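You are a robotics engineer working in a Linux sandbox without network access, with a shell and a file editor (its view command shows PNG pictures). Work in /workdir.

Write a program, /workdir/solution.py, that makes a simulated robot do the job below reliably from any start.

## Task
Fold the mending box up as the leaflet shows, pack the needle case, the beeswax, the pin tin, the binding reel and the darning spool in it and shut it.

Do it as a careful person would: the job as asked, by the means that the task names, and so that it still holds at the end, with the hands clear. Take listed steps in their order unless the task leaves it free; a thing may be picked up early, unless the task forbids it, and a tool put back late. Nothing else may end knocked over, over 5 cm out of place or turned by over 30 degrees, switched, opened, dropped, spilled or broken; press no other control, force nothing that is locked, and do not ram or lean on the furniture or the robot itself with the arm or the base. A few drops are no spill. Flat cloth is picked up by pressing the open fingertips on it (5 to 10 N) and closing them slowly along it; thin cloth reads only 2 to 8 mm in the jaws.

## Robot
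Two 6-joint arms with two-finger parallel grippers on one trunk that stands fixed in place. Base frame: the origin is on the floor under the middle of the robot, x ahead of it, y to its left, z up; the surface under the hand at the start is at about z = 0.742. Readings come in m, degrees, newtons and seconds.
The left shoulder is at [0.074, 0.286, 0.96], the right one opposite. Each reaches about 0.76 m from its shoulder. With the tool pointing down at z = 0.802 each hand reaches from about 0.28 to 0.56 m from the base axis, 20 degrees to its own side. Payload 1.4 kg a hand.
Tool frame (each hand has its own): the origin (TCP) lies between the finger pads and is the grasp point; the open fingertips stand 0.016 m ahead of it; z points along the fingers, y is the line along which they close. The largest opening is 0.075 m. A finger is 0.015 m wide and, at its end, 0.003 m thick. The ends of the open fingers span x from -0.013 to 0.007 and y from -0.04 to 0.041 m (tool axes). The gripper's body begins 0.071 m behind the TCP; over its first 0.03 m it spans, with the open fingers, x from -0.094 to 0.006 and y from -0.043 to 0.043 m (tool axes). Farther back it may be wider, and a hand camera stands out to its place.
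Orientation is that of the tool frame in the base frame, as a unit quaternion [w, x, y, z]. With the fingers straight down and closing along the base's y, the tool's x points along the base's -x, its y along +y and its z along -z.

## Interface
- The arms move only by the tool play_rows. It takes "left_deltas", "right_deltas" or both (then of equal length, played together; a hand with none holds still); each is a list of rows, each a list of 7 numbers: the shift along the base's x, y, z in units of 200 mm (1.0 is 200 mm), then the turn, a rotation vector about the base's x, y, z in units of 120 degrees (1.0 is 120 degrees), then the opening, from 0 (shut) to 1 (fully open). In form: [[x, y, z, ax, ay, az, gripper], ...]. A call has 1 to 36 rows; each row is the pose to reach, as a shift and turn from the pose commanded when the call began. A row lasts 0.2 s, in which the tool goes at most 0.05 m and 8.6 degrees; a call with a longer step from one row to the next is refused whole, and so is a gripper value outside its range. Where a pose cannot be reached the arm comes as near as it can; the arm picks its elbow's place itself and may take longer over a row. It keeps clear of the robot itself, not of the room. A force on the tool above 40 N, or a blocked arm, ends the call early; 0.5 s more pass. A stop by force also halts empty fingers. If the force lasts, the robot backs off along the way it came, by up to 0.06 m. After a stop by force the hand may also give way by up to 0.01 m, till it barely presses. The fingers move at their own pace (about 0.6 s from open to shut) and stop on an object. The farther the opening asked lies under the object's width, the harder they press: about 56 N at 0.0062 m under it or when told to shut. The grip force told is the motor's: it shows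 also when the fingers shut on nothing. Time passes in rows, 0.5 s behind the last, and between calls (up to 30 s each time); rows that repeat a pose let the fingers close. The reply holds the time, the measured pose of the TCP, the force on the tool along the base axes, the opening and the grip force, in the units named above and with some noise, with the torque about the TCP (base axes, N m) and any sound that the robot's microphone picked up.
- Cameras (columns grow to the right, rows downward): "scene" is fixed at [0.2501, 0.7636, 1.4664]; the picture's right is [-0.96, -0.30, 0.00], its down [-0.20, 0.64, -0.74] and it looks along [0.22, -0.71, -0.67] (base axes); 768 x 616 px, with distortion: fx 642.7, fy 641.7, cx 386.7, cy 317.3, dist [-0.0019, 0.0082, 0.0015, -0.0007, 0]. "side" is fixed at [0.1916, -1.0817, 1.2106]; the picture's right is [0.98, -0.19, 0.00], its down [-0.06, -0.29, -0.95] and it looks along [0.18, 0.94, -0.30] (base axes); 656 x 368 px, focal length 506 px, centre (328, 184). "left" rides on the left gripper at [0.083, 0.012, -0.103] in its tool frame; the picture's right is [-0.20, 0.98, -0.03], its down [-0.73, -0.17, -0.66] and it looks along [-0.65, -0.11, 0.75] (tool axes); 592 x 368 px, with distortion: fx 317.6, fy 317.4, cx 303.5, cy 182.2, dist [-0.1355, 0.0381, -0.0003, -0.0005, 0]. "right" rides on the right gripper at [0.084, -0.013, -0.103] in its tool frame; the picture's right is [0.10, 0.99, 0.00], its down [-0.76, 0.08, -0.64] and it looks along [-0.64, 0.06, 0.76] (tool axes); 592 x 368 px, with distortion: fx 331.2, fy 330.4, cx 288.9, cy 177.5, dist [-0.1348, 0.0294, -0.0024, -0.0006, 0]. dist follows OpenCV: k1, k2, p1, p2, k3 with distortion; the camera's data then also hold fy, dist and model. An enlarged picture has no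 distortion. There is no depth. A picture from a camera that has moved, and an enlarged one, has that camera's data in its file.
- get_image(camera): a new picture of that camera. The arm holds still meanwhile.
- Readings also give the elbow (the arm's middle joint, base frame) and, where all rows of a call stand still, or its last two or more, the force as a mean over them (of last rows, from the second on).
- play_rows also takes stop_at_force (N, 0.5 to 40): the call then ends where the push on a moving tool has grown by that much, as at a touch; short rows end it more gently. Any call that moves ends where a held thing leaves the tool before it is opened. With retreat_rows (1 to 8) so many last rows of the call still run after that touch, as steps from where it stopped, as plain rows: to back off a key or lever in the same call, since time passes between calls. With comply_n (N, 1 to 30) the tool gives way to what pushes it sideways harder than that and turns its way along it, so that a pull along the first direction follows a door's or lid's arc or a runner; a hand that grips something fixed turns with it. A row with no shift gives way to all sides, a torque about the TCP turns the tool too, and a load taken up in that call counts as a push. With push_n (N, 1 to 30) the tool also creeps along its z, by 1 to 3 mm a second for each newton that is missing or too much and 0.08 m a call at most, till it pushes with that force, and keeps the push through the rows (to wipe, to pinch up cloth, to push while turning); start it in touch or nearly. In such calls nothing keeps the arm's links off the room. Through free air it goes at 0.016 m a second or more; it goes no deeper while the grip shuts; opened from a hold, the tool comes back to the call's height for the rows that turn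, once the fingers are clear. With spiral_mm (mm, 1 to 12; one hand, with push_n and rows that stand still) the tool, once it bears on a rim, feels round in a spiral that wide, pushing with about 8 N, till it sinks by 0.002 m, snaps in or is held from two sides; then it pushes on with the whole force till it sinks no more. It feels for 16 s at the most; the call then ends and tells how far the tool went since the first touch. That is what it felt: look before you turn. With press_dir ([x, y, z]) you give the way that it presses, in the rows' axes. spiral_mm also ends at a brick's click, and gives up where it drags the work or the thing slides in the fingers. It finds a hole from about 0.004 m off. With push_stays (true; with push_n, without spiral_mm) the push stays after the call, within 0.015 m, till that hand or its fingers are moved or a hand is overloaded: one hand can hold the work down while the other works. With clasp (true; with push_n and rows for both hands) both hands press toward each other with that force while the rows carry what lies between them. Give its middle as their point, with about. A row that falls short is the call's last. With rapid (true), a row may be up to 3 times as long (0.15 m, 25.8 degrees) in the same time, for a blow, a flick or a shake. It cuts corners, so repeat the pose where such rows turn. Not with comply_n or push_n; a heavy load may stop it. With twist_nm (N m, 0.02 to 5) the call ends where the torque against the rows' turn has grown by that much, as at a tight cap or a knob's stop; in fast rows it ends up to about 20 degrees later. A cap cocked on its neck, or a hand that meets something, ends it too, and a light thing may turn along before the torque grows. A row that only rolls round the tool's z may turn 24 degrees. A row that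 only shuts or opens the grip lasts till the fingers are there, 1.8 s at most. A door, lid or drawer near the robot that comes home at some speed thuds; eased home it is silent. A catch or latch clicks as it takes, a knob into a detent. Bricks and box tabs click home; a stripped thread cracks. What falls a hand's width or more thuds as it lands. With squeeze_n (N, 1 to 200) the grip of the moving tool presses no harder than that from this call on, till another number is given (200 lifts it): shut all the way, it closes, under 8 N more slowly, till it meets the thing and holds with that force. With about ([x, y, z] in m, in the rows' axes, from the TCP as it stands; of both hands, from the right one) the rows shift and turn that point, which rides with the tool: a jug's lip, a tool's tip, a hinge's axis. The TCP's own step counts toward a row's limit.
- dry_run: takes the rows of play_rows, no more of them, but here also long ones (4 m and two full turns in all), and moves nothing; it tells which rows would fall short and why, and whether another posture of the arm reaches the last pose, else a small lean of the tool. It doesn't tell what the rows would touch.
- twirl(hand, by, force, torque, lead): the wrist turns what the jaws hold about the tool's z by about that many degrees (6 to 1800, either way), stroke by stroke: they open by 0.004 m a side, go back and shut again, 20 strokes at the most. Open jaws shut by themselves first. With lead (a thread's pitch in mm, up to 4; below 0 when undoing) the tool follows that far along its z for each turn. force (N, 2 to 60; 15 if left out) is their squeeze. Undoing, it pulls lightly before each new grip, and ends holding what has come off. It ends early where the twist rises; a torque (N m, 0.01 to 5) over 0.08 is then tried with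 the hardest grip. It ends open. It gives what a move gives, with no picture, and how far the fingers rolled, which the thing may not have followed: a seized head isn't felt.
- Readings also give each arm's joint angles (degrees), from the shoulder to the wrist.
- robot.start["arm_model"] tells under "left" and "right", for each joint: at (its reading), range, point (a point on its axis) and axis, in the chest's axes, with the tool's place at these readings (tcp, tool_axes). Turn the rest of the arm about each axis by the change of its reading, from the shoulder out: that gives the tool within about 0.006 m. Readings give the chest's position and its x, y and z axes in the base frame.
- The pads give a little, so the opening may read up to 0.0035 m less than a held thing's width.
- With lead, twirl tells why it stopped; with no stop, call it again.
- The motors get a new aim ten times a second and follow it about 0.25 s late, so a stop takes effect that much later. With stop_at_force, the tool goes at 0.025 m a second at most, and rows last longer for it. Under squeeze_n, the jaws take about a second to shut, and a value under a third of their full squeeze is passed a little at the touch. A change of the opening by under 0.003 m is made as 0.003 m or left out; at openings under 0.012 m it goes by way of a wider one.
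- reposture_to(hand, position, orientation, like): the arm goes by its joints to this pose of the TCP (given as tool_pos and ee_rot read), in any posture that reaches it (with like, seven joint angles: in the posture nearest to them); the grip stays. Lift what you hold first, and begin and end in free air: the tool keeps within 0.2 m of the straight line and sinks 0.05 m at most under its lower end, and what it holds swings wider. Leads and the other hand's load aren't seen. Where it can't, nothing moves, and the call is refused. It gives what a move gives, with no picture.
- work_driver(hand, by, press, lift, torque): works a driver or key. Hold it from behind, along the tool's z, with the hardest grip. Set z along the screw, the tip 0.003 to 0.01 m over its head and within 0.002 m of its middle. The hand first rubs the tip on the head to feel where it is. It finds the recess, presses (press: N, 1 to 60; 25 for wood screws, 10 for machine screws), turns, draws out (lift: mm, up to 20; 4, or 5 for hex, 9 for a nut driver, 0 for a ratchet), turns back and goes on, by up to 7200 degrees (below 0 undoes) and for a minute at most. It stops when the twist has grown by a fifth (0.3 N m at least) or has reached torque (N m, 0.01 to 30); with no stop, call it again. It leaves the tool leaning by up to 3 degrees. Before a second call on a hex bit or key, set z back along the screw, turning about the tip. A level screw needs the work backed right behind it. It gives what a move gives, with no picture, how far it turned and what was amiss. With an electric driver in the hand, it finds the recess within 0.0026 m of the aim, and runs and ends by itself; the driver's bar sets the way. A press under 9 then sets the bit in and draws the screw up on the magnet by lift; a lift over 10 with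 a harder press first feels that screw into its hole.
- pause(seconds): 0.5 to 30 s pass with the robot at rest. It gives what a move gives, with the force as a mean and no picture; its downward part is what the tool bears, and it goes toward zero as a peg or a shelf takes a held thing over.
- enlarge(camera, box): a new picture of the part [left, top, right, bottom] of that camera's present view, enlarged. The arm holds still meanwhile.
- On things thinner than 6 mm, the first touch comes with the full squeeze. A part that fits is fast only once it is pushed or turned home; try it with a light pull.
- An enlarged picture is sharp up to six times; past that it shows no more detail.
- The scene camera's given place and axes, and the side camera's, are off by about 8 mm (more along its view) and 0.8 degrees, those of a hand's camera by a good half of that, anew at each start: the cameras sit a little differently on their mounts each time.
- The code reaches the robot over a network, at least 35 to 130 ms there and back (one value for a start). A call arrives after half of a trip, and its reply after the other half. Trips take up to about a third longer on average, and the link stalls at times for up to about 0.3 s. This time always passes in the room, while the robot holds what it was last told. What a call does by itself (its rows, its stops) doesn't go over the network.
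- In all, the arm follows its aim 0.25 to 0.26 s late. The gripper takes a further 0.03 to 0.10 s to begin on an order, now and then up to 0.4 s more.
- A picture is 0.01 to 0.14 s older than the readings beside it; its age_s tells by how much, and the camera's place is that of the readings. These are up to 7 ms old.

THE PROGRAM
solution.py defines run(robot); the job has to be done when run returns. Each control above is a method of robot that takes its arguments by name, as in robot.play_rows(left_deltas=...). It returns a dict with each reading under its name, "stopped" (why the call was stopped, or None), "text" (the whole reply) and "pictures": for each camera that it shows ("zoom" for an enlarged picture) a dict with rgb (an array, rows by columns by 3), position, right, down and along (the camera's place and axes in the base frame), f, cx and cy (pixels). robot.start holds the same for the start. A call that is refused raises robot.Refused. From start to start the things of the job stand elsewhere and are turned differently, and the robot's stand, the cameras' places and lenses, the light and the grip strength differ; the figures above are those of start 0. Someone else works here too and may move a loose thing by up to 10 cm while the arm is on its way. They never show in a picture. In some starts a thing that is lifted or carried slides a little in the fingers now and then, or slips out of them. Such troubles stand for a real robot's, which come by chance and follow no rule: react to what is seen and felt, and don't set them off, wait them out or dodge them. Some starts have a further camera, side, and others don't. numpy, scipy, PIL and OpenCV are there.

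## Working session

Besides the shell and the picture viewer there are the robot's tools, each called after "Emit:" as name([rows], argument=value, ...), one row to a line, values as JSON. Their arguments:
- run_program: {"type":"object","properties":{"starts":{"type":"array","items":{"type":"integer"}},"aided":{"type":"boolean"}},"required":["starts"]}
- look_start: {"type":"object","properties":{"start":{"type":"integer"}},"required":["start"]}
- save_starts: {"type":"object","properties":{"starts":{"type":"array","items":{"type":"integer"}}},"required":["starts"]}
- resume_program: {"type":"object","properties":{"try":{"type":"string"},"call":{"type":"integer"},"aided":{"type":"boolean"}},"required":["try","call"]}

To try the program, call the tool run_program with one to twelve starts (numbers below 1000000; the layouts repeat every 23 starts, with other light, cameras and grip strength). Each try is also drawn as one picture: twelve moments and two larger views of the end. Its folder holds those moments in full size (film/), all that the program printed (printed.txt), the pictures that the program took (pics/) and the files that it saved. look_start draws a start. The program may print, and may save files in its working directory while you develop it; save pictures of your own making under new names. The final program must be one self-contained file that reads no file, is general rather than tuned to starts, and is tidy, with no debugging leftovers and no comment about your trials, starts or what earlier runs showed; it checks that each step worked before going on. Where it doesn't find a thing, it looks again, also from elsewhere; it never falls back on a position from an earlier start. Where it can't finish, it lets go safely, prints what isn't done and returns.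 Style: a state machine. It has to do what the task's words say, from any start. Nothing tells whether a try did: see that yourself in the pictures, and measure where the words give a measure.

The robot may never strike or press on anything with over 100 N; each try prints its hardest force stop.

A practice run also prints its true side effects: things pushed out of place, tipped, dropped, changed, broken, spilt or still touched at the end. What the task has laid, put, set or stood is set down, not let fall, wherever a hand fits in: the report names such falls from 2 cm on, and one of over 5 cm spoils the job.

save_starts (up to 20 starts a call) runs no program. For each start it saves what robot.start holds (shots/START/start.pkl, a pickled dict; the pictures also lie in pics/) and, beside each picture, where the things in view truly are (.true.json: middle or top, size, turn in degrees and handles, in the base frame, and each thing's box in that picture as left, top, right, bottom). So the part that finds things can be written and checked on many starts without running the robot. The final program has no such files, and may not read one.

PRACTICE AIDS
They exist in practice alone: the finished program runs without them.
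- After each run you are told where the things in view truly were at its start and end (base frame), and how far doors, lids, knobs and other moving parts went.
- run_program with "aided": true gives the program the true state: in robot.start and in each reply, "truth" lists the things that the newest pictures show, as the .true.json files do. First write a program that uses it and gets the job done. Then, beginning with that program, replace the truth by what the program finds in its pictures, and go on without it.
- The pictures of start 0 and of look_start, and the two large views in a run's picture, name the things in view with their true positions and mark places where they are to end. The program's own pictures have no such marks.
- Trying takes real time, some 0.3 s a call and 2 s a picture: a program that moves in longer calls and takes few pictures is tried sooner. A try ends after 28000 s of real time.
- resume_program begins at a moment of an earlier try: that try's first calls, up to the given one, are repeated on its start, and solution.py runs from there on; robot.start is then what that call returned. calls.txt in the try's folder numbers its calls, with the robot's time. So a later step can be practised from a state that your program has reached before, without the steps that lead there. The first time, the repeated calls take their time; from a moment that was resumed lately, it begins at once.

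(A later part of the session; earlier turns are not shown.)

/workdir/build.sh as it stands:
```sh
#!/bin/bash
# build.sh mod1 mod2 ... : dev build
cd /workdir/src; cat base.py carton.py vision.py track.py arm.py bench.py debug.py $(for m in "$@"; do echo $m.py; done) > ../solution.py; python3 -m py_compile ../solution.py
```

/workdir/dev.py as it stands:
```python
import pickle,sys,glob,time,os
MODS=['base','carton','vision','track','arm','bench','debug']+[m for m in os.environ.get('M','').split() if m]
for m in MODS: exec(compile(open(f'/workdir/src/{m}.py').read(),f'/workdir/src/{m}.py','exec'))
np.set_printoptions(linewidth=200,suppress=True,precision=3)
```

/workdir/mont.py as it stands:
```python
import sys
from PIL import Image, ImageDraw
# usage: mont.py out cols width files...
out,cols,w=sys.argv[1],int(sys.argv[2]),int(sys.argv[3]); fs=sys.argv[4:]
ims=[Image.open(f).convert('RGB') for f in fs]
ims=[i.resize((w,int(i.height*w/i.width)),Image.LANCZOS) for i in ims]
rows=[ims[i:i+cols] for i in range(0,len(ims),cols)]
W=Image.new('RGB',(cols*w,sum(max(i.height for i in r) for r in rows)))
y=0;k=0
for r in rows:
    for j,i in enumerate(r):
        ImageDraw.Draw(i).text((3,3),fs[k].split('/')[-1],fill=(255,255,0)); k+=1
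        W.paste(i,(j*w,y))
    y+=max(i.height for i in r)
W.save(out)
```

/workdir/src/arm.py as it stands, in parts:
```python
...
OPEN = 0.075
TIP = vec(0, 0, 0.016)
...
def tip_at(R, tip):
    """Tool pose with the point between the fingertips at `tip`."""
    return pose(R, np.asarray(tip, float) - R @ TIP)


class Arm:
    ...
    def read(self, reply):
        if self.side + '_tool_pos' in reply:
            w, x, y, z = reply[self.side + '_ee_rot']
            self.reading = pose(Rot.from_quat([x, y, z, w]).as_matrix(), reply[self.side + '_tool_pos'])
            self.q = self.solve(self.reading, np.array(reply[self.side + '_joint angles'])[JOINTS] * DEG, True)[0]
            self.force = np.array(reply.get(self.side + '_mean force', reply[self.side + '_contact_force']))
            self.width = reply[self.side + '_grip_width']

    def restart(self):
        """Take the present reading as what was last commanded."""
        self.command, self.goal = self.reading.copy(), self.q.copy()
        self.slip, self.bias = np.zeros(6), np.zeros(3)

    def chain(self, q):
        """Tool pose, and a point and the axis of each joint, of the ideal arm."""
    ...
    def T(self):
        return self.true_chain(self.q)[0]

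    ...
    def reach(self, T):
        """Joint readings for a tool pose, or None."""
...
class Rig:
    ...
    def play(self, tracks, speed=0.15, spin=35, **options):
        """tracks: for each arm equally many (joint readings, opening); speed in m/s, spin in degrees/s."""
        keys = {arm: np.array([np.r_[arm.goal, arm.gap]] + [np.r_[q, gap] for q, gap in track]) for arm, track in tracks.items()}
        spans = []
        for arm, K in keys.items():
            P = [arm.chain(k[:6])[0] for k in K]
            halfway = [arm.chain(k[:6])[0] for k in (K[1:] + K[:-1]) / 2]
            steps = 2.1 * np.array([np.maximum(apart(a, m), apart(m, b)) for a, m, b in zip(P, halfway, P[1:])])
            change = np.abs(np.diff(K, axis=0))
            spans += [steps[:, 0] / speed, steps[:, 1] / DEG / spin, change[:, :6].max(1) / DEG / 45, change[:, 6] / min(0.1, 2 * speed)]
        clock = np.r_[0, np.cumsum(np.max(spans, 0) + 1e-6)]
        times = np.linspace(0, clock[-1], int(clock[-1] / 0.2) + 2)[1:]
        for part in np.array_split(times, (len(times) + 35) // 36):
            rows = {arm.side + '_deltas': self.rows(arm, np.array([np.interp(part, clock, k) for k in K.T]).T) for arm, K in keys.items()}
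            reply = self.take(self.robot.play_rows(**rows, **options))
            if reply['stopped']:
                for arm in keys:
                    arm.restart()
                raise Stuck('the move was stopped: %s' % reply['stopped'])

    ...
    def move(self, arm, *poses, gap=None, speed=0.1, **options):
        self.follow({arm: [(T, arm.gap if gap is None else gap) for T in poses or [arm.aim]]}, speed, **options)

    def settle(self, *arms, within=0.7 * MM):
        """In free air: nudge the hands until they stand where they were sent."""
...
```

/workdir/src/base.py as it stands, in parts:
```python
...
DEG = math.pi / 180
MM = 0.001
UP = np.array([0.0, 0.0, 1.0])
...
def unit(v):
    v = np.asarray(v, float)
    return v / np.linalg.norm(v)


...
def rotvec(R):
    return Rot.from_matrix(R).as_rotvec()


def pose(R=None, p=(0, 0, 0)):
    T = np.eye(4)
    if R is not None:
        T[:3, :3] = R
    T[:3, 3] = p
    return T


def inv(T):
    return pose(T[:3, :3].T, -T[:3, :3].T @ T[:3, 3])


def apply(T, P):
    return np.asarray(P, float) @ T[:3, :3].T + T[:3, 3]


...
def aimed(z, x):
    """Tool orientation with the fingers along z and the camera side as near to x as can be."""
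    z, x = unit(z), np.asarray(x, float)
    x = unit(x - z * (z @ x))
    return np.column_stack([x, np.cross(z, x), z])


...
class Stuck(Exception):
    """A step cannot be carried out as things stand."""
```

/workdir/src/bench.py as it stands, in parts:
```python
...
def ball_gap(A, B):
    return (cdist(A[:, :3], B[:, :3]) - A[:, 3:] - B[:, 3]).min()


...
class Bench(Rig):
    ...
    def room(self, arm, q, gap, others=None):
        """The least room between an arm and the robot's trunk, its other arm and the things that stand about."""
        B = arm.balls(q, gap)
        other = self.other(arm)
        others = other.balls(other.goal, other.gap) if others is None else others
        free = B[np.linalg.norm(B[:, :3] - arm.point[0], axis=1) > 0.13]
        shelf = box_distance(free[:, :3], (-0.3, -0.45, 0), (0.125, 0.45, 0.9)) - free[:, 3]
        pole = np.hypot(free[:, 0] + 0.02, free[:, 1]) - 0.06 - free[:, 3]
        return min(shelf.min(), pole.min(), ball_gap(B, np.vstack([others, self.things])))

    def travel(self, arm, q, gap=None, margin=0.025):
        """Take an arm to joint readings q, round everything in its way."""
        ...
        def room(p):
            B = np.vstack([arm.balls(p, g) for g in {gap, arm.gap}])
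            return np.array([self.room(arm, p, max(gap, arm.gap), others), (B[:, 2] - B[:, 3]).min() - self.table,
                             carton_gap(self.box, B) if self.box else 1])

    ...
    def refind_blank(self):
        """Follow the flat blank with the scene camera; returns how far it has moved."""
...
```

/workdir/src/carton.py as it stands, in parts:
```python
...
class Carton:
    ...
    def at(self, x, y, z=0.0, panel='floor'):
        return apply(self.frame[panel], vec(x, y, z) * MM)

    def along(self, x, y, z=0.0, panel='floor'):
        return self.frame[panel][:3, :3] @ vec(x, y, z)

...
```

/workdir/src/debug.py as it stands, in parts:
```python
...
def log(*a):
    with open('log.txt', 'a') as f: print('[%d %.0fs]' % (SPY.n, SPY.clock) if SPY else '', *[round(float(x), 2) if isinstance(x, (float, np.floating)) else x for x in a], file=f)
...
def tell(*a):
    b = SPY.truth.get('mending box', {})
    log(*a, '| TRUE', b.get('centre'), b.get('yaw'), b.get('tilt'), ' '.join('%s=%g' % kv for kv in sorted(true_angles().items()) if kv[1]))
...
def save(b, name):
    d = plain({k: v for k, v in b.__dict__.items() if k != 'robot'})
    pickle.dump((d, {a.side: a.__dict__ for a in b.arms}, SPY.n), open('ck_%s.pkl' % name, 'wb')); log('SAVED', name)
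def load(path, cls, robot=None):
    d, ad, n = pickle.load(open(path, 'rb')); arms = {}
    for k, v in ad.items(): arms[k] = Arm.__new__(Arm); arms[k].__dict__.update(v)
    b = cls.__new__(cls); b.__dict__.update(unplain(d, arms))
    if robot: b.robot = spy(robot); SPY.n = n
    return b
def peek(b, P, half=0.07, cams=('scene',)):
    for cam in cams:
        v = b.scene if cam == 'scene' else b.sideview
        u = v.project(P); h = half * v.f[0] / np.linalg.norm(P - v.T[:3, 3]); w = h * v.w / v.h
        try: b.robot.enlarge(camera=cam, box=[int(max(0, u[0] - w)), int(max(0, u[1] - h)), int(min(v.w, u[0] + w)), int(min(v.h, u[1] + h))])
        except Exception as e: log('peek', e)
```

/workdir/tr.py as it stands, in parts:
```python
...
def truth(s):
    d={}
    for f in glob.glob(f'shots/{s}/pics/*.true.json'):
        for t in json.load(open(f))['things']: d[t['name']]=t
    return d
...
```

View /workdir/start0/pics/000_scene.png

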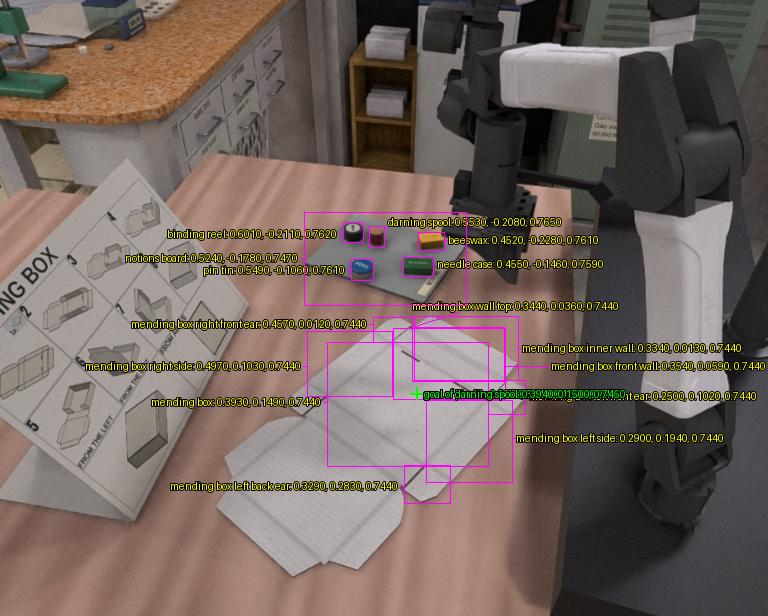

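```bash
cd /workdir && python3 -c "
from tr import *
d=truth(15)
for k in ['mending box','mending box left side','mending box inner wall','mending box lid flap','mending box inside','needle case']:
    print(d.get(k))
print(list(d))
for s in range(23):
    d=truth(s); b=d['mending box']; n=d.get('notions board',{})
    print(s,b['centre'],b['yaw'],'board',n.get('centre'),n.get('size'),n.get('yaw'), [ (k,v['centre'],v.get('yaw')) for k,v in d.items() if 'leaf' in k])
"; cat runs/009_start15/printed.txt; tail -5 runs/009_start15/calls.txt | cut -c1-200
```

```text
{'name': 'mending box', 'centre': [0.429, 0.131, 0.738], 'size': [0.183, 0.153, 0.003], 'yaw': -84.0, 'tilt': 0, 'foot_top_z': [0.737, 0.74], 'box': [294, 46, 471, 199]}
{'name': 'mending box left side', 'centre': [0.416, 0.244, 0.738], 'moves': 'turns', 'axis': [0.99, 0.11, 0.0], 'pivot': [0.419, 0.222, 0.738], 'now': 0.0, 'shut_open': [90.0, 0.0], 'box': [457, 37, 504, 159]}
{'name': 'mending box inner wall', 'centre': [0.282, 0.115, 0.738], 'handles': [[0.269, 0.113, 0.738]], 'moves': 'turns', 'axis': [-0.11, 0.99, 0.0], 'pivot': [0.303, 0.117, 0.738], 'now': 0.0, 'shut_open': [90.0, 0.0], 'box': [265, -22, 451, 67]}
None
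{'name': 'mending box inside', 'top': [0.431, 0.131, 0.74], 'size': [0.156, 0.116], 'yaw': -84.0}
{'name': 'needle case', 'centre': [0.561, -0.161, 0.755], 'size': [0.049, 0.029, 0.019], 'yaw': -140.0, 'tilt': 0, 'foot_top_z': [0.746, 0.764]}
['mending box', 'needle case', 'mending box inside', 'beeswax', 'pin tin', 'binding reel', 'darning spool', 'notions board', 'mending box inner wall', 'mending box wall top', 'mending box front wall', 'mending box right front ear', 'mending box left front ear', 'mending box right side', 'mending box left side', 'mending box back wall']
0 [0.393, 0.149, 0.744] -24.0 board [0.524, -0.178, 0.747] [0.19, 0.244, 0.009] -101.0 []
1 [0.425, 0.214, 0.738] -47.0 board [0.459, -0.215, 0.741] [0.176, 0.268, 0.009] 142.0 []
2 [0.414, 0.161, 0.747] -82.0 board None None None []
3 [0.521, 0.168, 0.736] 2.0 board [0.486, -0.16, 0.739] [0.189, 0.27, 0.009] 91.0 []
4 [0.367, 0.273, 0.735] 1.0 board [0.332, -0.057, 0.738] [0.188, 0.28, 0.009] -95.0 []
5 [0.474, 0.218, 0.745] 27.0 board None None None []
6 [0.344, 0.243, 0.74] -102.0 board [0.458, -0.152, 0.743] [0.176, 0.263, 0.009] -99.0 []
7 [0.267, 0.282, 0.731] -81.0 board None None None []
8 [0.408, 0.129, 0.736] -64.0 board None None None []
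9 [0.411, 0.292, 0.735] 23.0 board None None None []
10 [0.317, 0.232, 0.734] -84.0 board [0.49, -0.047, 0.737] [0.169, 0.263, 0.009] 91.0 []
11 [0.456, 0.195, 0.739] 23.0 board [0.468, -0.171, 0.742] [0.183, 0.274, 0.009] -122.0 []
12 [0.426, 0.171, 0.733] 3.0 board [0.553, -0.228, 0.737] [0.185, 0.256, 0.009] -8.0 []
13 [0.473, 0.153, 0.747] 33.0 board [0.459, -0.164, 0.75] [0.186, 0.242, 0.009] -94.0 []
14 [0.38, 0.154, 0.745] -36.0 board [0.432, -0.185, 0.748] [0.168, 0.264, 0.009] 160.0 []
15 [0.429, 0.131, 0.738] -84.0 board [0.486, -0.185, 0.741] [0.191, 0.243, 0.009] 50.0 []
16 [0.405, 0.317, 0.732] 12.0 board None None None []
17 [0.341, 0.143, 0.747] -96.0 board None None None []
18 [0.409, 0.192, 0.742] -49.0 board None None None []
19 [0.388, 0.129, 0.747] -101.0 board [0.518, -0.185, 0.749] [0.189, 0.275, 0.008] 60.0 []
20 [0.35, 0.143, 0.74] -74.0 board None None None []
21 [0.307, 0.326, 0.74] -86.0 board None None None []
22 [0.345, 0.325, 0.742] -40.0 board None None None []
51 76.6 s get_image
52 79.5 s play_rows
53 79.6 s get_image
54 83.5 s play_rows
55 83.6 s enlarge
```

View /workdir/runs/009_start15/film.png

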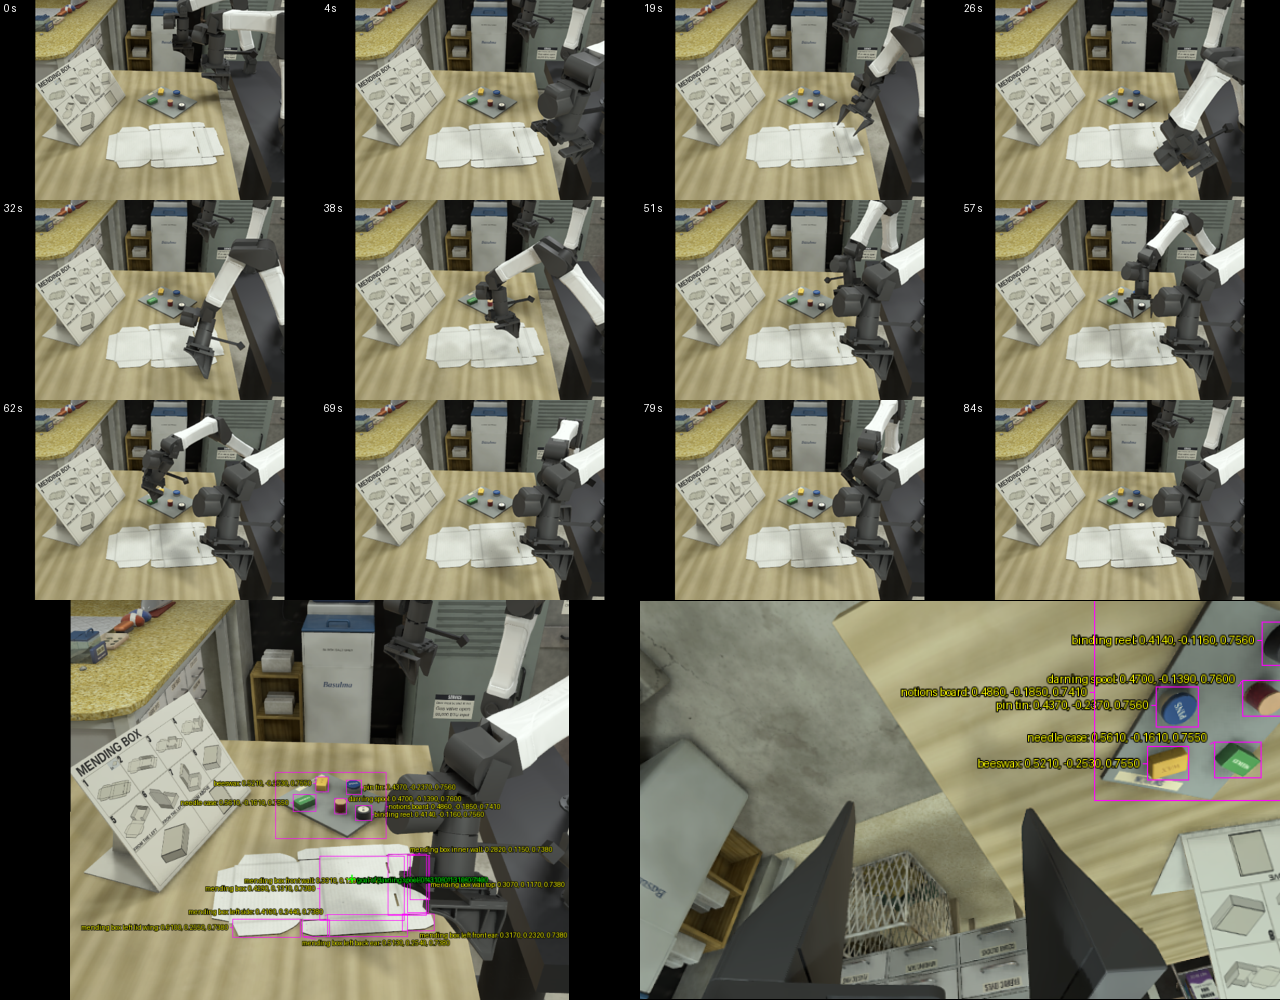

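```bash
cd /workdir && cat > src/e.py <<'EOF'

def local(b, P): return apply(inv(b.box.T), P) / MM
def state(b, arm, tag=''):
    log(tag, arm.side, 'aim', local(b, apply(arm.aim, TIP)), 'tip', local(b, arm.tip), 'F', arm.force @ b.box.T[:3, :3], 'w', arm.width / MM)
def run(robot):
    b = load('/workdir/runs/009_start15/ck_cal.pkl', Bench, robot)
    box, L, R = b.box, b.left, b.right
    P = box.at(30, 0, 1.5)
    out = unit((P - R.point[0]) * (1, 1, 0))
    RR = aimed(-UP + 0.6 * out, -out)
    b.travel(R, R.reach(tip_at(RR, P + UP * 0.04)), 0.0)
    b.move(R, tip_at(RR, P + UP * 0.008), speed=0.05); state(b, R)
    for z in range(6, -14, -1):
        b.move(R, tip_at(RR, P + UP * z * MM)); state(b, R)
    RL = aimed(-UP + 0.3 * box.along(1, 0), box.along(0, -1))
    b.travel(L, L.reach(tip_at(RL, box.at(-146, 0, 40))), 0.0)
    b.move(L, tip_at(RL, box.at(-146, 0, 8)), speed=0.05); state(b, L)
    for z in range(6, -7, -1):
        b.move(L, tip_at(RL, box.at(-146, 0, z))); state(b, L)
    peek(b, box.at(-120, 0, 10), 0.08, ('scene', 'side')); b.robot.get_image(camera='left'); tell()
    save(b, 'a')
    for x in range(-144, -130, 2):
        b.move(L, tip_at(RL, box.at(x, 0, -2))); state(b, L)
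    peek(b, box.at(-120, 0, 10), 0.08); tell()
    for a in (5, 10, 15, 20, 30, 45):
        b.move(L, tip_at(RL, box.at(-91.5 - 40.5 * math.cos(a * DEG), 0, 40 * math.sin(a * DEG) - 1))); state(b, L)
        peek(b, box.at(-120, 0, 10), 0.08); tell()
    save(b, 'b')
EOF
./build.sh e
```

```text
(no output)
```

Emit:
resume_program(try="009_start15", call=55, aided=true)

```text
start 15: the program ran to its end; ended at 132 s after 60 calls; force stops 0; side effects: pb box is still touched; picture: runs/010_start15/film.png
truly, at the start (base frame, m): mending box middle [0.429, 0.131, 0.738], turned -84.0 degrees; needle case middle [0.561, -0.161, 0.755], turned -140.0 degrees; mending box inside top [0.431, 0.131, 0.74], turned -84.0 degrees; beeswax middle [0.521, -0.253, 0.755], turned -96.0 degrees; pin tin middle [0.437, -0.237, 0.756], turned -166.0 degrees; binding reel middle [0.414, -0.116, 0.756], turned 93.0 degrees; darning spool middle [0.47, -0.139, 0.76], turned 156.0 degrees; notions board middle [0.486, -0.185, 0.741], turned 50.0 degrees; mending box inner wall middle [0.282, 0.115, 0.738], turned to 0.0 degrees (shut 90.0, open 0.0); mending box wall top middle [0.307, 0.117, 0.738], turned to -0.0 degrees (shut 90.0, open 0.0); mending box front wall middle [0.331, 0.12, 0.738], turned to -0.0 degrees (shut 90.0, open 0.0); mending box right front ear middle [0.342, 0.008, 0.738], turned to -0.0 degrees (shut 90.0, open 0.0); mending box left front ear middle [0.317, 0.232, 0.738], turned to -0.0 degrees (shut 90.0, open 0.0); mending box right side middle [0.442, 0.019, 0.738], turned to 0.0 degrees (shut 90.0, open 0.0); mending box left side middle [0.416, 0.244, 0.738], turned to 0.0 degrees (shut 90.0, open 0.0); mending box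 back wall middle [0.527, 0.142, 0.738], turned to -0.0 degrees (shut 90.0, open 0.0)
truly, at the end (base frame, m): mending box middle [0.432, 0.134, 0.738], turned -84.0 degrees; needle case middle [0.561, -0.161, 0.755], turned -140.0 degrees; mending box inside top [0.433, 0.134, 0.74], turned -84.0 degrees; beeswax middle [0.521, -0.253, 0.755], turned -96.0 degrees; pin tin middle [0.437, -0.237, 0.756], turned -166.0 degrees; binding reel middle [0.414, -0.116, 0.756], turned 93.0 degrees; darning spool middle [0.47, -0.139, 0.76], turned 156.0 degrees; mending box left side middle [0.419, 0.246, 0.739], turned to 0.0 degrees (shut 90.0, open 0.0); mending box right side middle [0.444, 0.021, 0.739], turned to 0.0 degrees (shut 90.0, open 0.0); mending box left back ear middle [0.516, 0.257, 0.739], turned to 0.0 degrees (shut 90.0, open 0.0); mending box front wall middle [0.334, 0.123, 0.739], turned to 0.0 degrees (shut 90.0, open 0.0); mending box back wall middle [0.529, 0.145, 0.738], turned to 0.0 degrees (shut 90.0, open 0.0); mending box wall top middle [0.309, 0.12, 0.739], turned to -0.0 degrees (shut 90.0, open 0.0); mending box right front ear middle [0.344, 0.01, 0.739], turned to 0.0 degrees (shut 90.0, open 0.0); mending box right back ear middle [0.541, 0.032, 0.739], turned to 0.0 degrees (shut 90.0, open 0.0); mending box left front ear middle [0.319, 0.235, 0.739], turned to 0.0 degrees (shut 90.0, open 0.0)
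truly, parts that move: mending box inner wall turns from 90 (shut) to 0 (open) degrees: 0 at the start, 0 to 0 on the way, -0 at the end; mending box wall top turns from 90 (shut) to 0 (open) degrees: -0 at the start, -0 to -0 on the way, -0 at the end; mending box front wall turns from 90 (shut) to 0 (open) degrees: -0 at the start, -0 to -0 on the way, 0 at the end; mending box right front ear turns from 90 (shut) to 0 (open) degrees: -0 at the start, -0 to -0 on the way, 0 at the end; mending box left front ear turns from 90 (shut) to 0 (open) degrees: -0 at the start, -0 to -0 on the way, 0 at the end; mending box right side turns from 90 (shut) to 0 (open) degrees: 0 at the start, 0 to 0 on the way, 0 at the end; mending box left side turns from 90 (shut) to 0 (open) degrees: 0 at the start, 0 to 0 on the way, 0 at the end; mending box back wall turns from 90 (shut) to 0 (open) degrees: -0 at the start, -0 to -0 on the way, 0 at the end
```

```bash
cd /workdir && cat runs/010_start15/log.txt; ls runs/010_start15/pics | grep png | tr '\n' ' '; python3 mont.py pics/m.png 3 520 $(ls runs/010_start15/pics/*.png | tail -10 | head -6)
```

```text
[57 90s]  right aim [30.  -0.   9.5] tip [26.78 -3.02  9.76] F [ 1.04 -0.62  0.2 ] w 0.0
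[58 90s]  right aim [30.  -0.   7.5] tip [27.31 -1.98  8.37] F [ 0.1  -0.01  0.6 ] w 0.0
[59 91s]  right aim [30.  -0.   6.5] tip [27.21 -1.96  8.47] F [-0.57  0.27  1.  ] w 0.0
[60 92s]  right aim [30.  -0.   5.5] tip [27.88 -1.6   7.19] F [-2.93  1.64  0.4 ] w 0.0
[61 93s]  right aim [30.  -0.   4.5] tip [27.86 -1.79  6.39] F [-1.08  1.13  1.3 ] w 0.0
[62 94s]  right aim [30.  -0.   3.5] tip [27.98 -1.83  6.19] F [-0.1   0.01  0.7 ] w 0.0
[63 94s]  right aim [30.  -0.   2.5] tip [27.7  -1.56  6.29] F [-0.39  0.14  1.7 ] w 0.0
[64 95s]  right aim [30.  -0.   1.5] tip [27.57 -1.44  6.08] F [ 1.17 -0.33  1.5 ] w 0.0
[65 96s]  right aim [30.  -0.   0.5] tip [27.57 -1.44  6.18] F [ 0.51 -1.67  0.8 ] w 0.0
[66 97s]  right aim [30.  -0.  -0.5] tip [26.9  -0.62  6.08] F [0.12 0.19 2.  ] w 0.0
[67 98s]  right aim [30.  -0.  -1.5] tip [26.9  -0.62  6.18] F [ 0.07 -0.31  2.4 ] w 0.0
[68 98s]  right aim [30.  -0.  -2.5] tip [26.8  -0.13  5.87] F [ 1.07 -2.13  2.3 ] w 0.0
[69 99s]  right aim [30.  -0.  -3.5] tip [26.    0.41  5.97] F [ 0.44 -0.55  1.9 ] w 0.0
[70 100s]  right aim [30.  -0.  -4.5] tip [26.11  0.49  5.87] F [ 0.32 -0.74  2.7 ] w 0.0
[71 101s]  right aim [30.  -0.  -5.5] tip [26.12  0.59  5.77] F [ 1.2  -1.85  4.1 ] w 0.0
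[72 102s]  right aim [30.  -0.  -6.5] tip [25.65  0.97  5.67] F [ 2.63 -3.42  4.3 ] w 0.0
[73 103s]  right aim [30.  -0.  -7.5] tip [25.71  1.47  5.58] F [ 1.02 -2.53  3.9 ] w 0.0
[74 103s]  right aim [30.  -0.  -8.5] tip [24.69  1.61  5.56] F [ 0.69 -0.98  3.  ] w 0.0
[75 104s]  right aim [30.  -0.  -9.5] tip [24.48  1.43  5.36] F [ 1.08 -2.03  4.3 ] w 0.0
[76 105s]  right aim [ 30.   -0.  -10.5] tip [24.82  2.02  5.07] F [ 3.89 -6.48  5.9 ] w 0.0
[77 106s]  right aim [ 30.   -0.  -11.5] tip [24.34  2.49  5.07] F [ 4.77 -5.88  7.3 ] w 0.0
[79 110s]  left aim [-146.   -0.    8.] tip [-188.85   27.55   -2.2 ] F [ 0.98 -5.55 15.8 ] w 0.0
[80 110s]  left aim [-146.     -0.01    6.  ] tip [-188.9    27.64   -2.31] F [ 1.49 -3.69 16.7 ] w 0.0
[81 111s]  left aim [-146.   -0.    5.] tip [-188.99   27.65   -2.51] F [ 1.07 -4.75 17.2 ] w 0.0
[82 112s]  left aim [-146.   -0.    4.] tip [-189.09   27.66   -2.51] F [ 0.23 -4.15 17.3 ] w 0.0
[83 113s]  left aim [-146.   -0.    3.] tip [-189.09   27.66   -2.61] F [ 0.52 -5.19 17.4 ] w 0.0
[84 114s]  left aim [-146.   -0.    2.] tip [-189.19   27.65   -2.93] F [ 2.34 -6.   20.  ] w 0.0
[85 114s]  left aim [-146.   -0.    1.] tip [-189.09   27.64   -2.83] F [ 2.04 -5.97 19.5 ] w 0.0
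[86 115s]  left aim [-146.   -0.    0.] tip [-189.12   27.67   -2.93] F [ 1.19 -5.47 19.  ] w 0.0
[87 116s]  left aim [-146.   -0.   -1.] tip [-188.97   27.63   -2.94] F [ 1.25 -4.97 20.  ] w 0.0
[88 117s]  left aim [-146.   -0.   -2.] tip [-188.97   27.63   -3.04] F [ 1.99 -6.37 21.2 ] w 0.0
[89 118s]  left aim [-146.   -0.   -3.] tip [-188.97   27.63   -3.14] F [ 1.52 -6.11 21.9 ] w 0.0
[90 118s]  left aim [-146.   -0.   -4.] tip [-188.97   27.63   -3.14] F [ 1.69 -5.53 21.3 ] w 0.0
[91 119s]  left aim [-146.   -0.   -5.] tip [-188.98   27.66   -3.24] F [ 1.52 -4.3  22.5 ] w 0.0
[92 120s]  left aim [-146.   -0.   -6.] tip [-188.98   27.66   -3.34] F [ 1.95 -4.95 22.  ] w 0.0
[95 120s] | TRUE [0.431, 0.134, 0.738] -84.0 0 
[95 120s] SAVED a
[96 121s]  left aim [-144.   -0.   -2.] tip [-188.43   27.6    -2.84] F [-0.05 -5.73 18.5 ] w 0.0
[97 122s]  left aim [-142.     -0.02   -2.  ] tip [-188.28   27.55   -2.94] F [ 0.09 -4.54 19.7 ] w 0.0
[98 123s]  left aim [-140.     -0.02   -2.  ] tip [-188.04   27.75   -2.85] F [ 0.86 -1.31 18.6 ] w 0.0
[99 124s]  left aim [-138.     -0.02   -2.  ] tip [-186.59   27.67   -3.05] F [ 0.01 -3.42 18.5 ] w 0.0
[100 125s]  left aim [-136.     -0.02   -2.  ] tip [-186.87   27.7    -3.06] F [ 0.58 -3.79 17.3 ] w 0.0
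[101 125s]  left aim [-134.     -0.02   -2.  ] tip [-186.31   27.59   -3.07] F [-0.5  -4.37 18.6 ] w 0.0
[102 126s]  left aim [-132.     -0.02   -2.  ] tip [-186.21   27.57   -2.98] F [-1.6  -2.54 17.4 ] w 0.0
[103 126s] | TRUE [0.431, 0.134, 0.738] -84.0 0 
[104 127s]  left aim [-131.85   -0.03    2.49] tip [-186.31   27.58   -2.68] F [-0.72 -1.93 16.8 ] w 0.0
[105 127s] | TRUE [0.431, 0.134, 0.738] -84.0 0 
[106 128s]  left aim [-131.39   -0.02    5.95] tip [-185.91   27.64   -2.38] F [-0.84 -2.12 14.2 ] w 0.0
[107 128s] | TRUE [0.431, 0.134, 0.738] -84.0 0 
[108 129s]  left aim [-130.62   -0.02    9.35] tip [-185.72   27.61   -2.18] F [-2.25 -2.97 12.  ] w 0.0
[109 129s] | TRUE [0.432, 0.134, 0.738] -84.0 0 
[110 130s]  left aim [-129.56   -0.03   12.68] tip [-185.72   27.53   -1.77] F [0.1 1.8 9.3] w 0.0
[111 130s] | TRUE [0.432, 0.134, 0.738] -84.0 0 
[112 131s]  left aim [-126.57   -0.     19.  ] tip [-185.48   27.39   -1.57] F [-1.88  0.31  7.2 ] w 0.0
[113 131s] | TRUE [0.432, 0.134, 0.738] -84.0 0 
[114 132s]  left aim [-120.14   -0.     27.28] tip [-177.13   26.86   -0.83] F [-3.03 -1.87  2.3 ] w 0.0
[115 132s] | TRUE [0.432, 0.134, 0.738] -84.0 0 
[115 132s] SAVED b
069_zoom.png 113_zoom.png 114_zoom.png 115_left.png 124_zoom.png 126_zoom.png 128_zoom.png 130_zoom.png 132_zoom.png 134_zoom.png 137_zoom.png 
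```

View /workdir/pics/m.png

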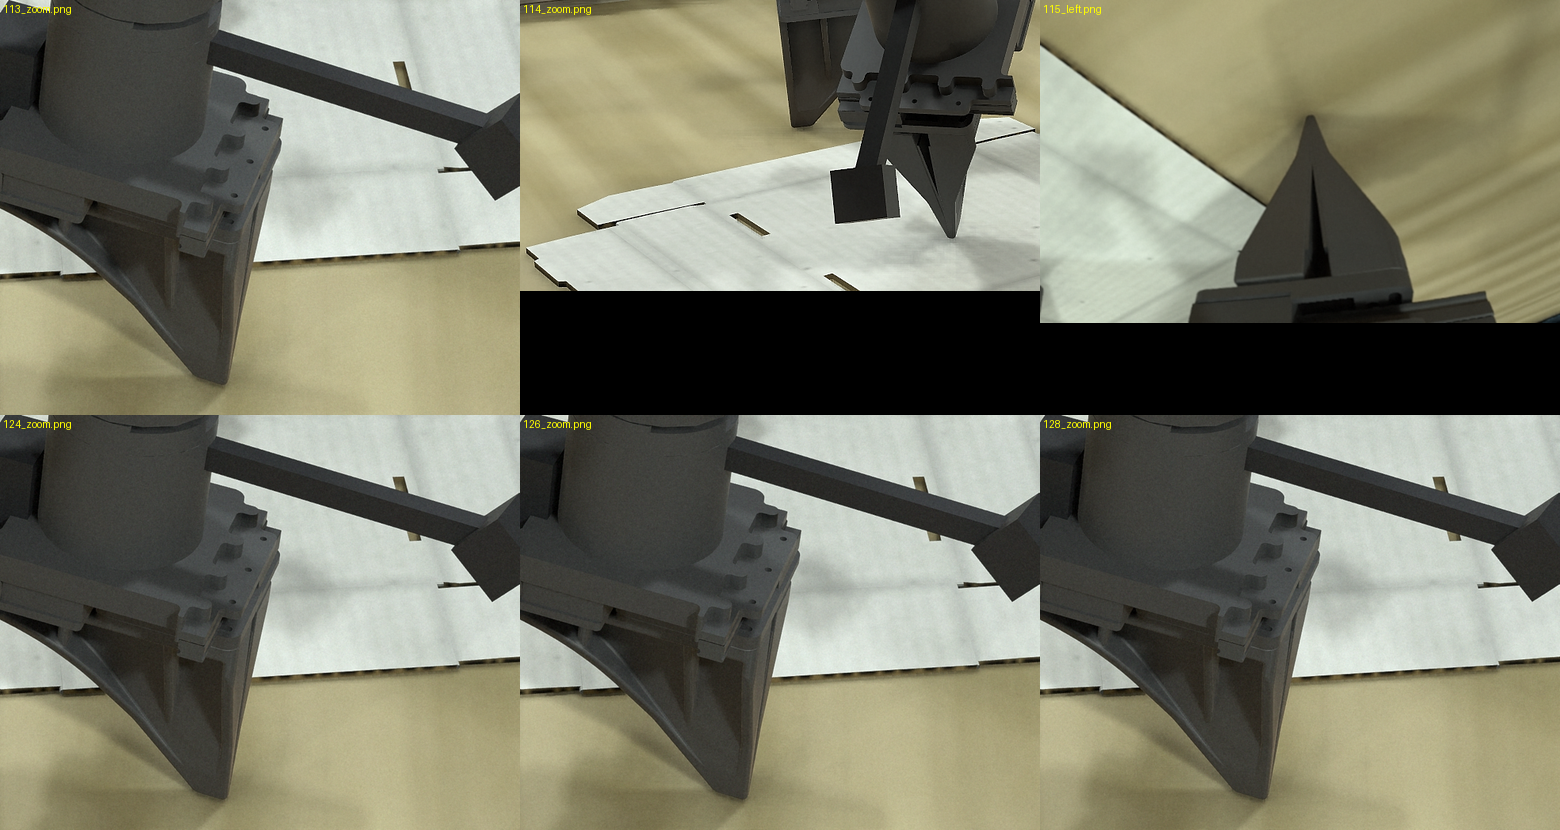

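```bash
cd /workdir && python3 -c "
from dev import *
for r in ('009_start15','009_start18'):
  b=load(f'runs/{r}/ck_cal.pkl',Bench)
  for a in b.arms:
    print(a.side,a.q/DEG,a.goal/DEG,(a.reading[:3,3]-a.command[:3,3])/MM,rotvec(a.reading[:3,:3]@a.command[:3,:3].T)/DEG)
b=load('runs/009_start15/ck_cal.pkl',Bench)
for s in b.sightings['left']: print(s[0]/DEG, b.left.chain(s[0])[0][:3,3], b.room(b.left,s[0],OPEN))
"; head -20 runs/009_start15/calls.txt
```

```text
left [-22.657  -1.535 114.032  52.619 114.27  -12.843] [-35.  -5. 105.  70.  90.   0.] [ 24.677  35.596 -36.633] [ 23.877  11.1   -19.19 ]
right [-35.062  -5.34  105.57   69.716  90.183  -0.138] [-35.  -5. 105.  70.  90.   0.] [-1.104 -0.01  -1.06 ] [-0.207  0.264 -0.032]
left [-34.323  -4.959 105.105  70.176  90.673   0.67 ] [-35.  -5. 105.  70.  90.   0.] [ 1.404 -1.123 -0.521] [0.453 0.518 0.17 ]
right [-35.151  -4.831 104.84   70.16   89.883  -0.091] [-35.  -5. 105.  70.  90.   0.] [ 1.828 -0.368  0.121] [ 0.238 -0.145 -0.063]
[ -31.239    3.369  136.53    35.608   51.964 -101.349] [0.323 0.379 0.845] 0.10517532496424283
[  3.922  42.277  80.233  69.985  77.096 -83.234] [0.438 0.28  0.835] 0.09627638425591657
[ 24.191  41.482  79.84   52.612  87.54  -62.274] [0.475 0.149 0.839] 0.09640473095049891
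[ 57.139  22.953 127.424  28.846 126.001 -62.488] [0.32  0.136 0.834] 0.06858421168899347
[ 18.42   46.946  85.515  61.52  119.418 -43.155] [0.43  0.291 0.829] 0.09047037138634316
[-19.107  24.39  126.084  66.334  72.61   -2.341] [0.196 0.296 0.857] 0.033857237872202184
[ 30.975  18.293 123.18   37.308  80.551   1.661] [0.271 0.14  0.818] 0.058831441297456044
[ 54.855  36.098 114.479  68.586 142.75   49.385] [0.266 0.202 0.852] 0.0013941046229329832
[ 28.957  47.102  82.478  63.07  101.422  56.049] [0.376 0.122 0.797] 0.08941441909711119
[32.869 38.537 98.82  35.406 75.546 51.567] [0.352 0.022 0.799] 0.09952676941397247
1 2.6 s play_rows
2 4.3 s play_rows
3 4.4 s get_image
4 6.9 s enlarge
5 12.4 s play_rows
6 12.5 s get_image
7 14.8 s play_rows
8 14.9 s get_image
9 16.6 s play_rows
10 16.7 s get_image
11 19.3 s play_rows
12 19.4 s get_image
13 22.0 s play_rows
14 22.1 s get_image
15 25.9 s play_rows
16 26.0 s get_image
17 28.9 s play_rows
18 29.0 s get_image
19 31.8 s play_rows
20 31.9 s get_image
```

```bash
cd /workdir && python3 - <<'EOF'
import re
s=open('src/bench.py').read()
s=s.replace("""        return min(shelf.min(), pole.min(), ball_gap(B, np.vstack([others, self.things])))""",
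"""        shoulder = np.vstack([B[-16:-12], np.r_[arm.point[0, :2], 0.92, 0.06]])
        return min(shelf.min(), pole.min(), ball_gap(B[:-16], shoulder), ball_gap(B, np.vstack([others, self.things])))""")
open('src/bench.py','w').write(s)
s=open('src/arm.py').read()
s=s.replace("""            if reply['stopped']:
                for arm in keys:
                    arm.restart()
                raise Stuck('the move was stopped: %s' % reply['stopped'])""","""            if reply['stopped'] or 'out of reach' in reply['text']:
                for arm in keys:
                    arm.restart()
                raise Stuck('the move was cut short: %s' % (reply['stopped'] or 'out of reach'))""")
open('src/arm.py','w').write(s)
s=open('src/debug.py').read()
s+='''def local(b, P): return apply(inv(b.box.T), P) / MM
def state(b, arm, tag=''):
    log(tag, arm.side, 'aim', local(b, apply(arm.aim, TIP)), 'tip', local(b, arm.tip), 'F', arm.force @ b.box.T[:3, :3], 'w', arm.width / MM)
'''
open('src/debug.py','w').write(s)
EOF
cat > src/e.py <<'EOF'

def run(robot):
    b = load('/workdir/runs/009_start15/ck_cal.pkl', Bench, robot)
    box, L, R = b.box, b.left, b.right
    L.restart()
    P = box.at(30, 0, 6)
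    out = unit((P - R.point[0]) * (1, 1, 0))
    RR = aimed(-UP + 0.6 * out, -out)
    b.travel(R, R.reach(tip_at(RR, P + UP * 0.04)), 0.0)
    b.move(R, tip_at(RR, P + UP * 0.004), speed=0.05); b.settle(R); state(b, R)
    b.move(R, tip_at(RR, P - UP * 0.020 + 0.004 * out), speed=0.05); state(b, R)
    log(b.refind_blank()); box = b.box
    RL = aimed(-UP + 0.3 * box.along(1, 0), box.along(0, -1))
    b.travel(L, L.reach(tip_at(RL, box.at(-146, 0, 40))), 0.0)
    b.move(L, tip_at(RL, box.at(-146, 0, 8)), speed=0.05); state(b, L); b.settle(L)
    for z in range(6, -7, -2):
        b.move(L, tip_at(RL, box.at(-146, 0, z))); state(b, L)
    peek(b, box.at(-120, 0, 10), 0.08, ('scene', 'side')); b.robot.get_image(camera='left'); tell()
    save(b, 'a')
    for x in range(-144, -130, 2):
        b.move(L, tip_at(RL, box.at(x, 0, -2))); state(b, L)
    peek(b, box.at(-120, 0, 10), 0.08); tell()
    for a in (5, 10, 15, 20, 30, 45):
        b.move(L, tip_at(RL, box.at(-91.5 - 40.5 * math.cos(a * DEG), 0, 40 * math.sin(a * DEG) - 1))); state(b, L)
        peek(b, box.at(-120, 0, 10), 0.08); tell()
    save(b, 'b')
EOF
./build.sh e
cat > last.sh <<'EOF'
#!/bin/bash
# last.sh [n pics] [cols] [width]: log of newest run and montage of its last pictures
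d=runs/$(ls runs | tail -1); echo $d; cut -c1-220 $d/log.txt | tail -${LINES_:-60}; tail -5 $d/printed.txt
[ -n "$1" ] && python3 mont.py pics/m.png ${2:-3} ${3:-480} $(ls $d/pics/*.png | tail -$1)
EOF
chmod +x last.sh
```

```text
(no output)
```

Emit:
resume_program(try="009_start15", call=55, aided=true)

```text
start 15: the program ran to its end; ended at 116 s after 40 calls; force stops 0; side effects: pb box is still touched; picture: runs/011_start15/film.png
truly, at the start (base frame, m): mending box middle [0.429, 0.131, 0.738], turned -84.0 degrees; needle case middle [0.561, -0.161, 0.755], turned -140.0 degrees; mending box inside top [0.431, 0.131, 0.74], turned -84.0 degrees; beeswax middle [0.521, -0.253, 0.755], turned -96.0 degrees; pin tin middle [0.437, -0.237, 0.756], turned -166.0 degrees; binding reel middle [0.414, -0.116, 0.756], turned 93.0 degrees; darning spool middle [0.47, -0.139, 0.76], turned 156.0 degrees; notions board middle [0.486, -0.185, 0.741], turned 50.0 degrees; mending box inner wall middle [0.282, 0.115, 0.738], turned to 0.0 degrees (shut 90.0, open 0.0); mending box wall top middle [0.307, 0.117, 0.738], turned to -0.0 degrees (shut 90.0, open 0.0); mending box front wall middle [0.331, 0.12, 0.738], turned to -0.0 degrees (shut 90.0, open 0.0); mending box right front ear middle [0.342, 0.008, 0.738], turned to -0.0 degrees (shut 90.0, open 0.0); mending box left front ear middle [0.317, 0.232, 0.738], turned to -0.0 degrees (shut 90.0, open 0.0); mending box right side middle [0.442, 0.019, 0.738], turned to 0.0 degrees (shut 90.0, open 0.0); mending box left side middle [0.416, 0.244, 0.738], turned to 0.0 degrees (shut 90.0, open 0.0); mending box back wall middle [0.527, 0.142, 0.738], turned to -0.0 degrees (shut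 90.0, open 0.0)
truly, at the end (base frame, m): mending box middle [0.434, 0.137, 0.738], turned -84.0 degrees; needle case middle [0.561, -0.161, 0.755], turned -140.0 degrees; mending box inside top [0.436, 0.137, 0.74], turned -84.0 degrees; beeswax middle [0.521, -0.253, 0.755], turned -96.0 degrees; pin tin middle [0.437, -0.237, 0.756], turned -166.0 degrees; binding reel middle [0.414, -0.116, 0.756], turned 93.0 degrees; darning spool middle [0.47, -0.139, 0.76], turned 156.0 degrees; mending box left side middle [0.422, 0.249, 0.739], turned to 0.0 degrees (shut 90.0, open 0.0); mending box right side middle [0.447, 0.024, 0.739], turned to 0.0 degrees (shut 90.0, open 0.0); mending box left back ear middle [0.519, 0.259, 0.739], turned to 0.0 degrees (shut 90.0, open 0.0); mending box back wall middle [0.532, 0.147, 0.738], turned to -0.0 degrees (shut 90.0, open 0.0); mending box front wall middle [0.337, 0.126, 0.739], turned to 0.0 degrees (shut 90.0, open 0.0); mending box left front ear middle [0.322, 0.238, 0.739], turned to 0.0 degrees (shut 90.0, open 0.0); mending box wall top middle [0.312, 0.123, 0.739], turned to -0.0 degrees (shut 90.0, open 0.0); mending box right back ear middle [0.544, 0.035, 0.739], turned to 0.0 degrees (shut 90.0, open 0.0); mending box right front ear middle [0.347, 0.013, 0.739], turned to 0.0 degrees (shut 90.0, open 0.0)
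truly, parts that move: mending box inner wall turns from 90 (shut) to 0 (open) degrees: 0 at the start, 0 to 0 on the way, -0 at the end; mending box wall top turns from 90 (shut) to 0 (open) degrees: -0 at the start, -0 to -0 on the way, -0 at the end; mending box front wall turns from 90 (shut) to 0 (open) degrees: -0 at the start, -0 to -0 on the way, 0 at the end; mending box right front ear turns from 90 (shut) to 0 (open) degrees: -0 at the start, -0 to -0 on the way, 0 at the end; mending box left front ear turns from 90 (shut) to 0 (open) degrees: -0 at the start, -0 to -0 on the way, 0 at the end; mending box right side turns from 90 (shut) to 0 (open) degrees: 0 at the start, 0 to 0 on the way, 0 at the end; mending box left side turns from 90 (shut) to 0 (open) degrees: 0 at the start, 0 to 0 on the way, 0 at the end; mending box back wall turns from 90 (shut) to 0 (open) degrees: -0 at the start, -0 to -0 on the way, -0 at the end
```

```bash
cd /workdir && ./last.sh 9
```

```text
runs/011_start15
[58 90s]  right aim [30. -0. 10.] tip [30.04 -0.55  9.92] F [ 0.64 -0.58  0.5 ] w 0.0
[59 92s]  right aim [ 27.29   2.94 -14.  ] tip [20.49 10.93  5.38] F [ 5.34 -6.14  7.  ] w 0.0
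[60 92s] 0.01
[62 95s]  left aim [-146.   -0.    8.] tip [-148.45   -2.39   11.49] F [ 0.44 -3.27  0.3 ] w 0.0
[66 99s]  left aim [-146.     -0.01    6.  ] tip [-146.37    0.71    6.85] F [ 0.14 -0.52  0.9 ] w 0.0
[67 100s]  left aim [-146.     -0.01    4.  ] tip [-146.43    1.03    5.36] F [ 0.31 -1.74  1.5 ] w 0.0
[68 100s]  left aim [-146.     -0.01    2.  ] tip [-146.41    0.22    3.67] F [-0.33  0.64 -0.1 ] w 0.0
[69 101s]  left aim [-146.     -0.01    0.  ] tip [-146.34   -0.19    1.68] F [0.11 0.09 1.  ] w 0.0
[70 102s]  left aim [-146.     -0.01   -2.  ] tip [-146.21    0.11   -0.5 ] F [-1.23 -3.79  1.7 ] w 0.0
[71 103s]  left aim [-146.     -0.01   -4.  ] tip [-146.39    0.34   -0.69] F [-1.83 -1.1   2.8 ] w 0.0
[72 104s]  left aim [-146.     -0.01   -6.  ] tip [-146.29    0.32   -0.89] F [-1.12 -0.98  3.5 ] w 0.0
[75 104s] | TRUE [0.434, 0.137, 0.738] -84.0 0 
[75 104s] SAVED a
[76 105s]  left aim [-144.   -0.   -2.] tip [-145.24   -0.02   -0.29] F [-0.22  5.26 -0.4 ] w 0.0
[77 106s]  left aim [-142.     -0.02   -2.  ] tip [-144.78   -0.38   -0.29] F [-0.84  0.6   1.8 ] w 0.0
[78 107s]  left aim [-140.     -0.02   -2.  ] tip [-141.52   -0.61   -0.11] F [ 0.08 -0.21  0.8 ] w 0.0
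[79 107s]  left aim [-138.     -0.02   -2.  ] tip [-139.55   -0.65   -0.2 ] F [-0.49  1.97  1.  ] w 0.0
[80 108s]  left aim [-136.     -0.02   -2.  ] tip [-139.31   -0.57   -0.38] F [-1.62  2.6   2.3 ] w 0.0
[81 109s]  left aim [-134.     -0.02   -2.  ] tip [-136.73   -0.29   -0.07] F [-1.04  2.43 -0.9 ] w 0.0
[82 110s]  left aim [-132.     -0.02   -2.  ] tip [-136.24   -0.36   -0.56] F [-0.57  1.17  0.5 ] w 0.0
[83 110s] | TRUE [0.434, 0.137, 0.738] -84.0 0 
[84 111s]  left aim [-131.85   -0.03    2.49] tip [-135.18    0.09    1.4 ] F [-1.58 -1.53  1.7 ] w 0.0
[85 111s] | TRUE [0.434, 0.137, 0.738] -84.0 0 
[86 112s]  left aim [-131.39   -0.02    5.95] tip [-135.24   -0.52    5.07] F [-0.43  0.65 -0.7 ] w 0.0
[87 112s] | TRUE [0.434, 0.137, 0.738] -84.0 0 
[88 113s]  left aim [-130.62   -0.02    9.35] tip [-133.11    1.33    8.76] F [-0.42  3.47 -2.8 ] w 0.0
[89 113s] | TRUE [0.434, 0.137, 0.738] -84.0 0 
[90 114s]  left aim [-129.56   -0.03   12.68] tip [-132.21    1.51   12.24] F [ 0.51  0.95 -2.6 ] w 0.0
[91 114s] | TRUE [0.434, 0.137, 0.738] -84.0 0 
[92 114s]  left aim [-126.57   -0.     19.  ] tip [-127.97    2.69   18.61] F [-1.04  4.24 -1.6 ] w 0.0
[93 114s] | TRUE [0.434, 0.137, 0.738] -84.0 0 
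[94 116s]  left aim [-120.14   -0.     27.28] tip [-122.1     2.35   26.07] F [ 0.09 -1.02 -0.7 ] w 0.0
[95 116s] | TRUE [0.434, 0.137, 0.738] -84.0 0 
[95 116s] SAVED b
```

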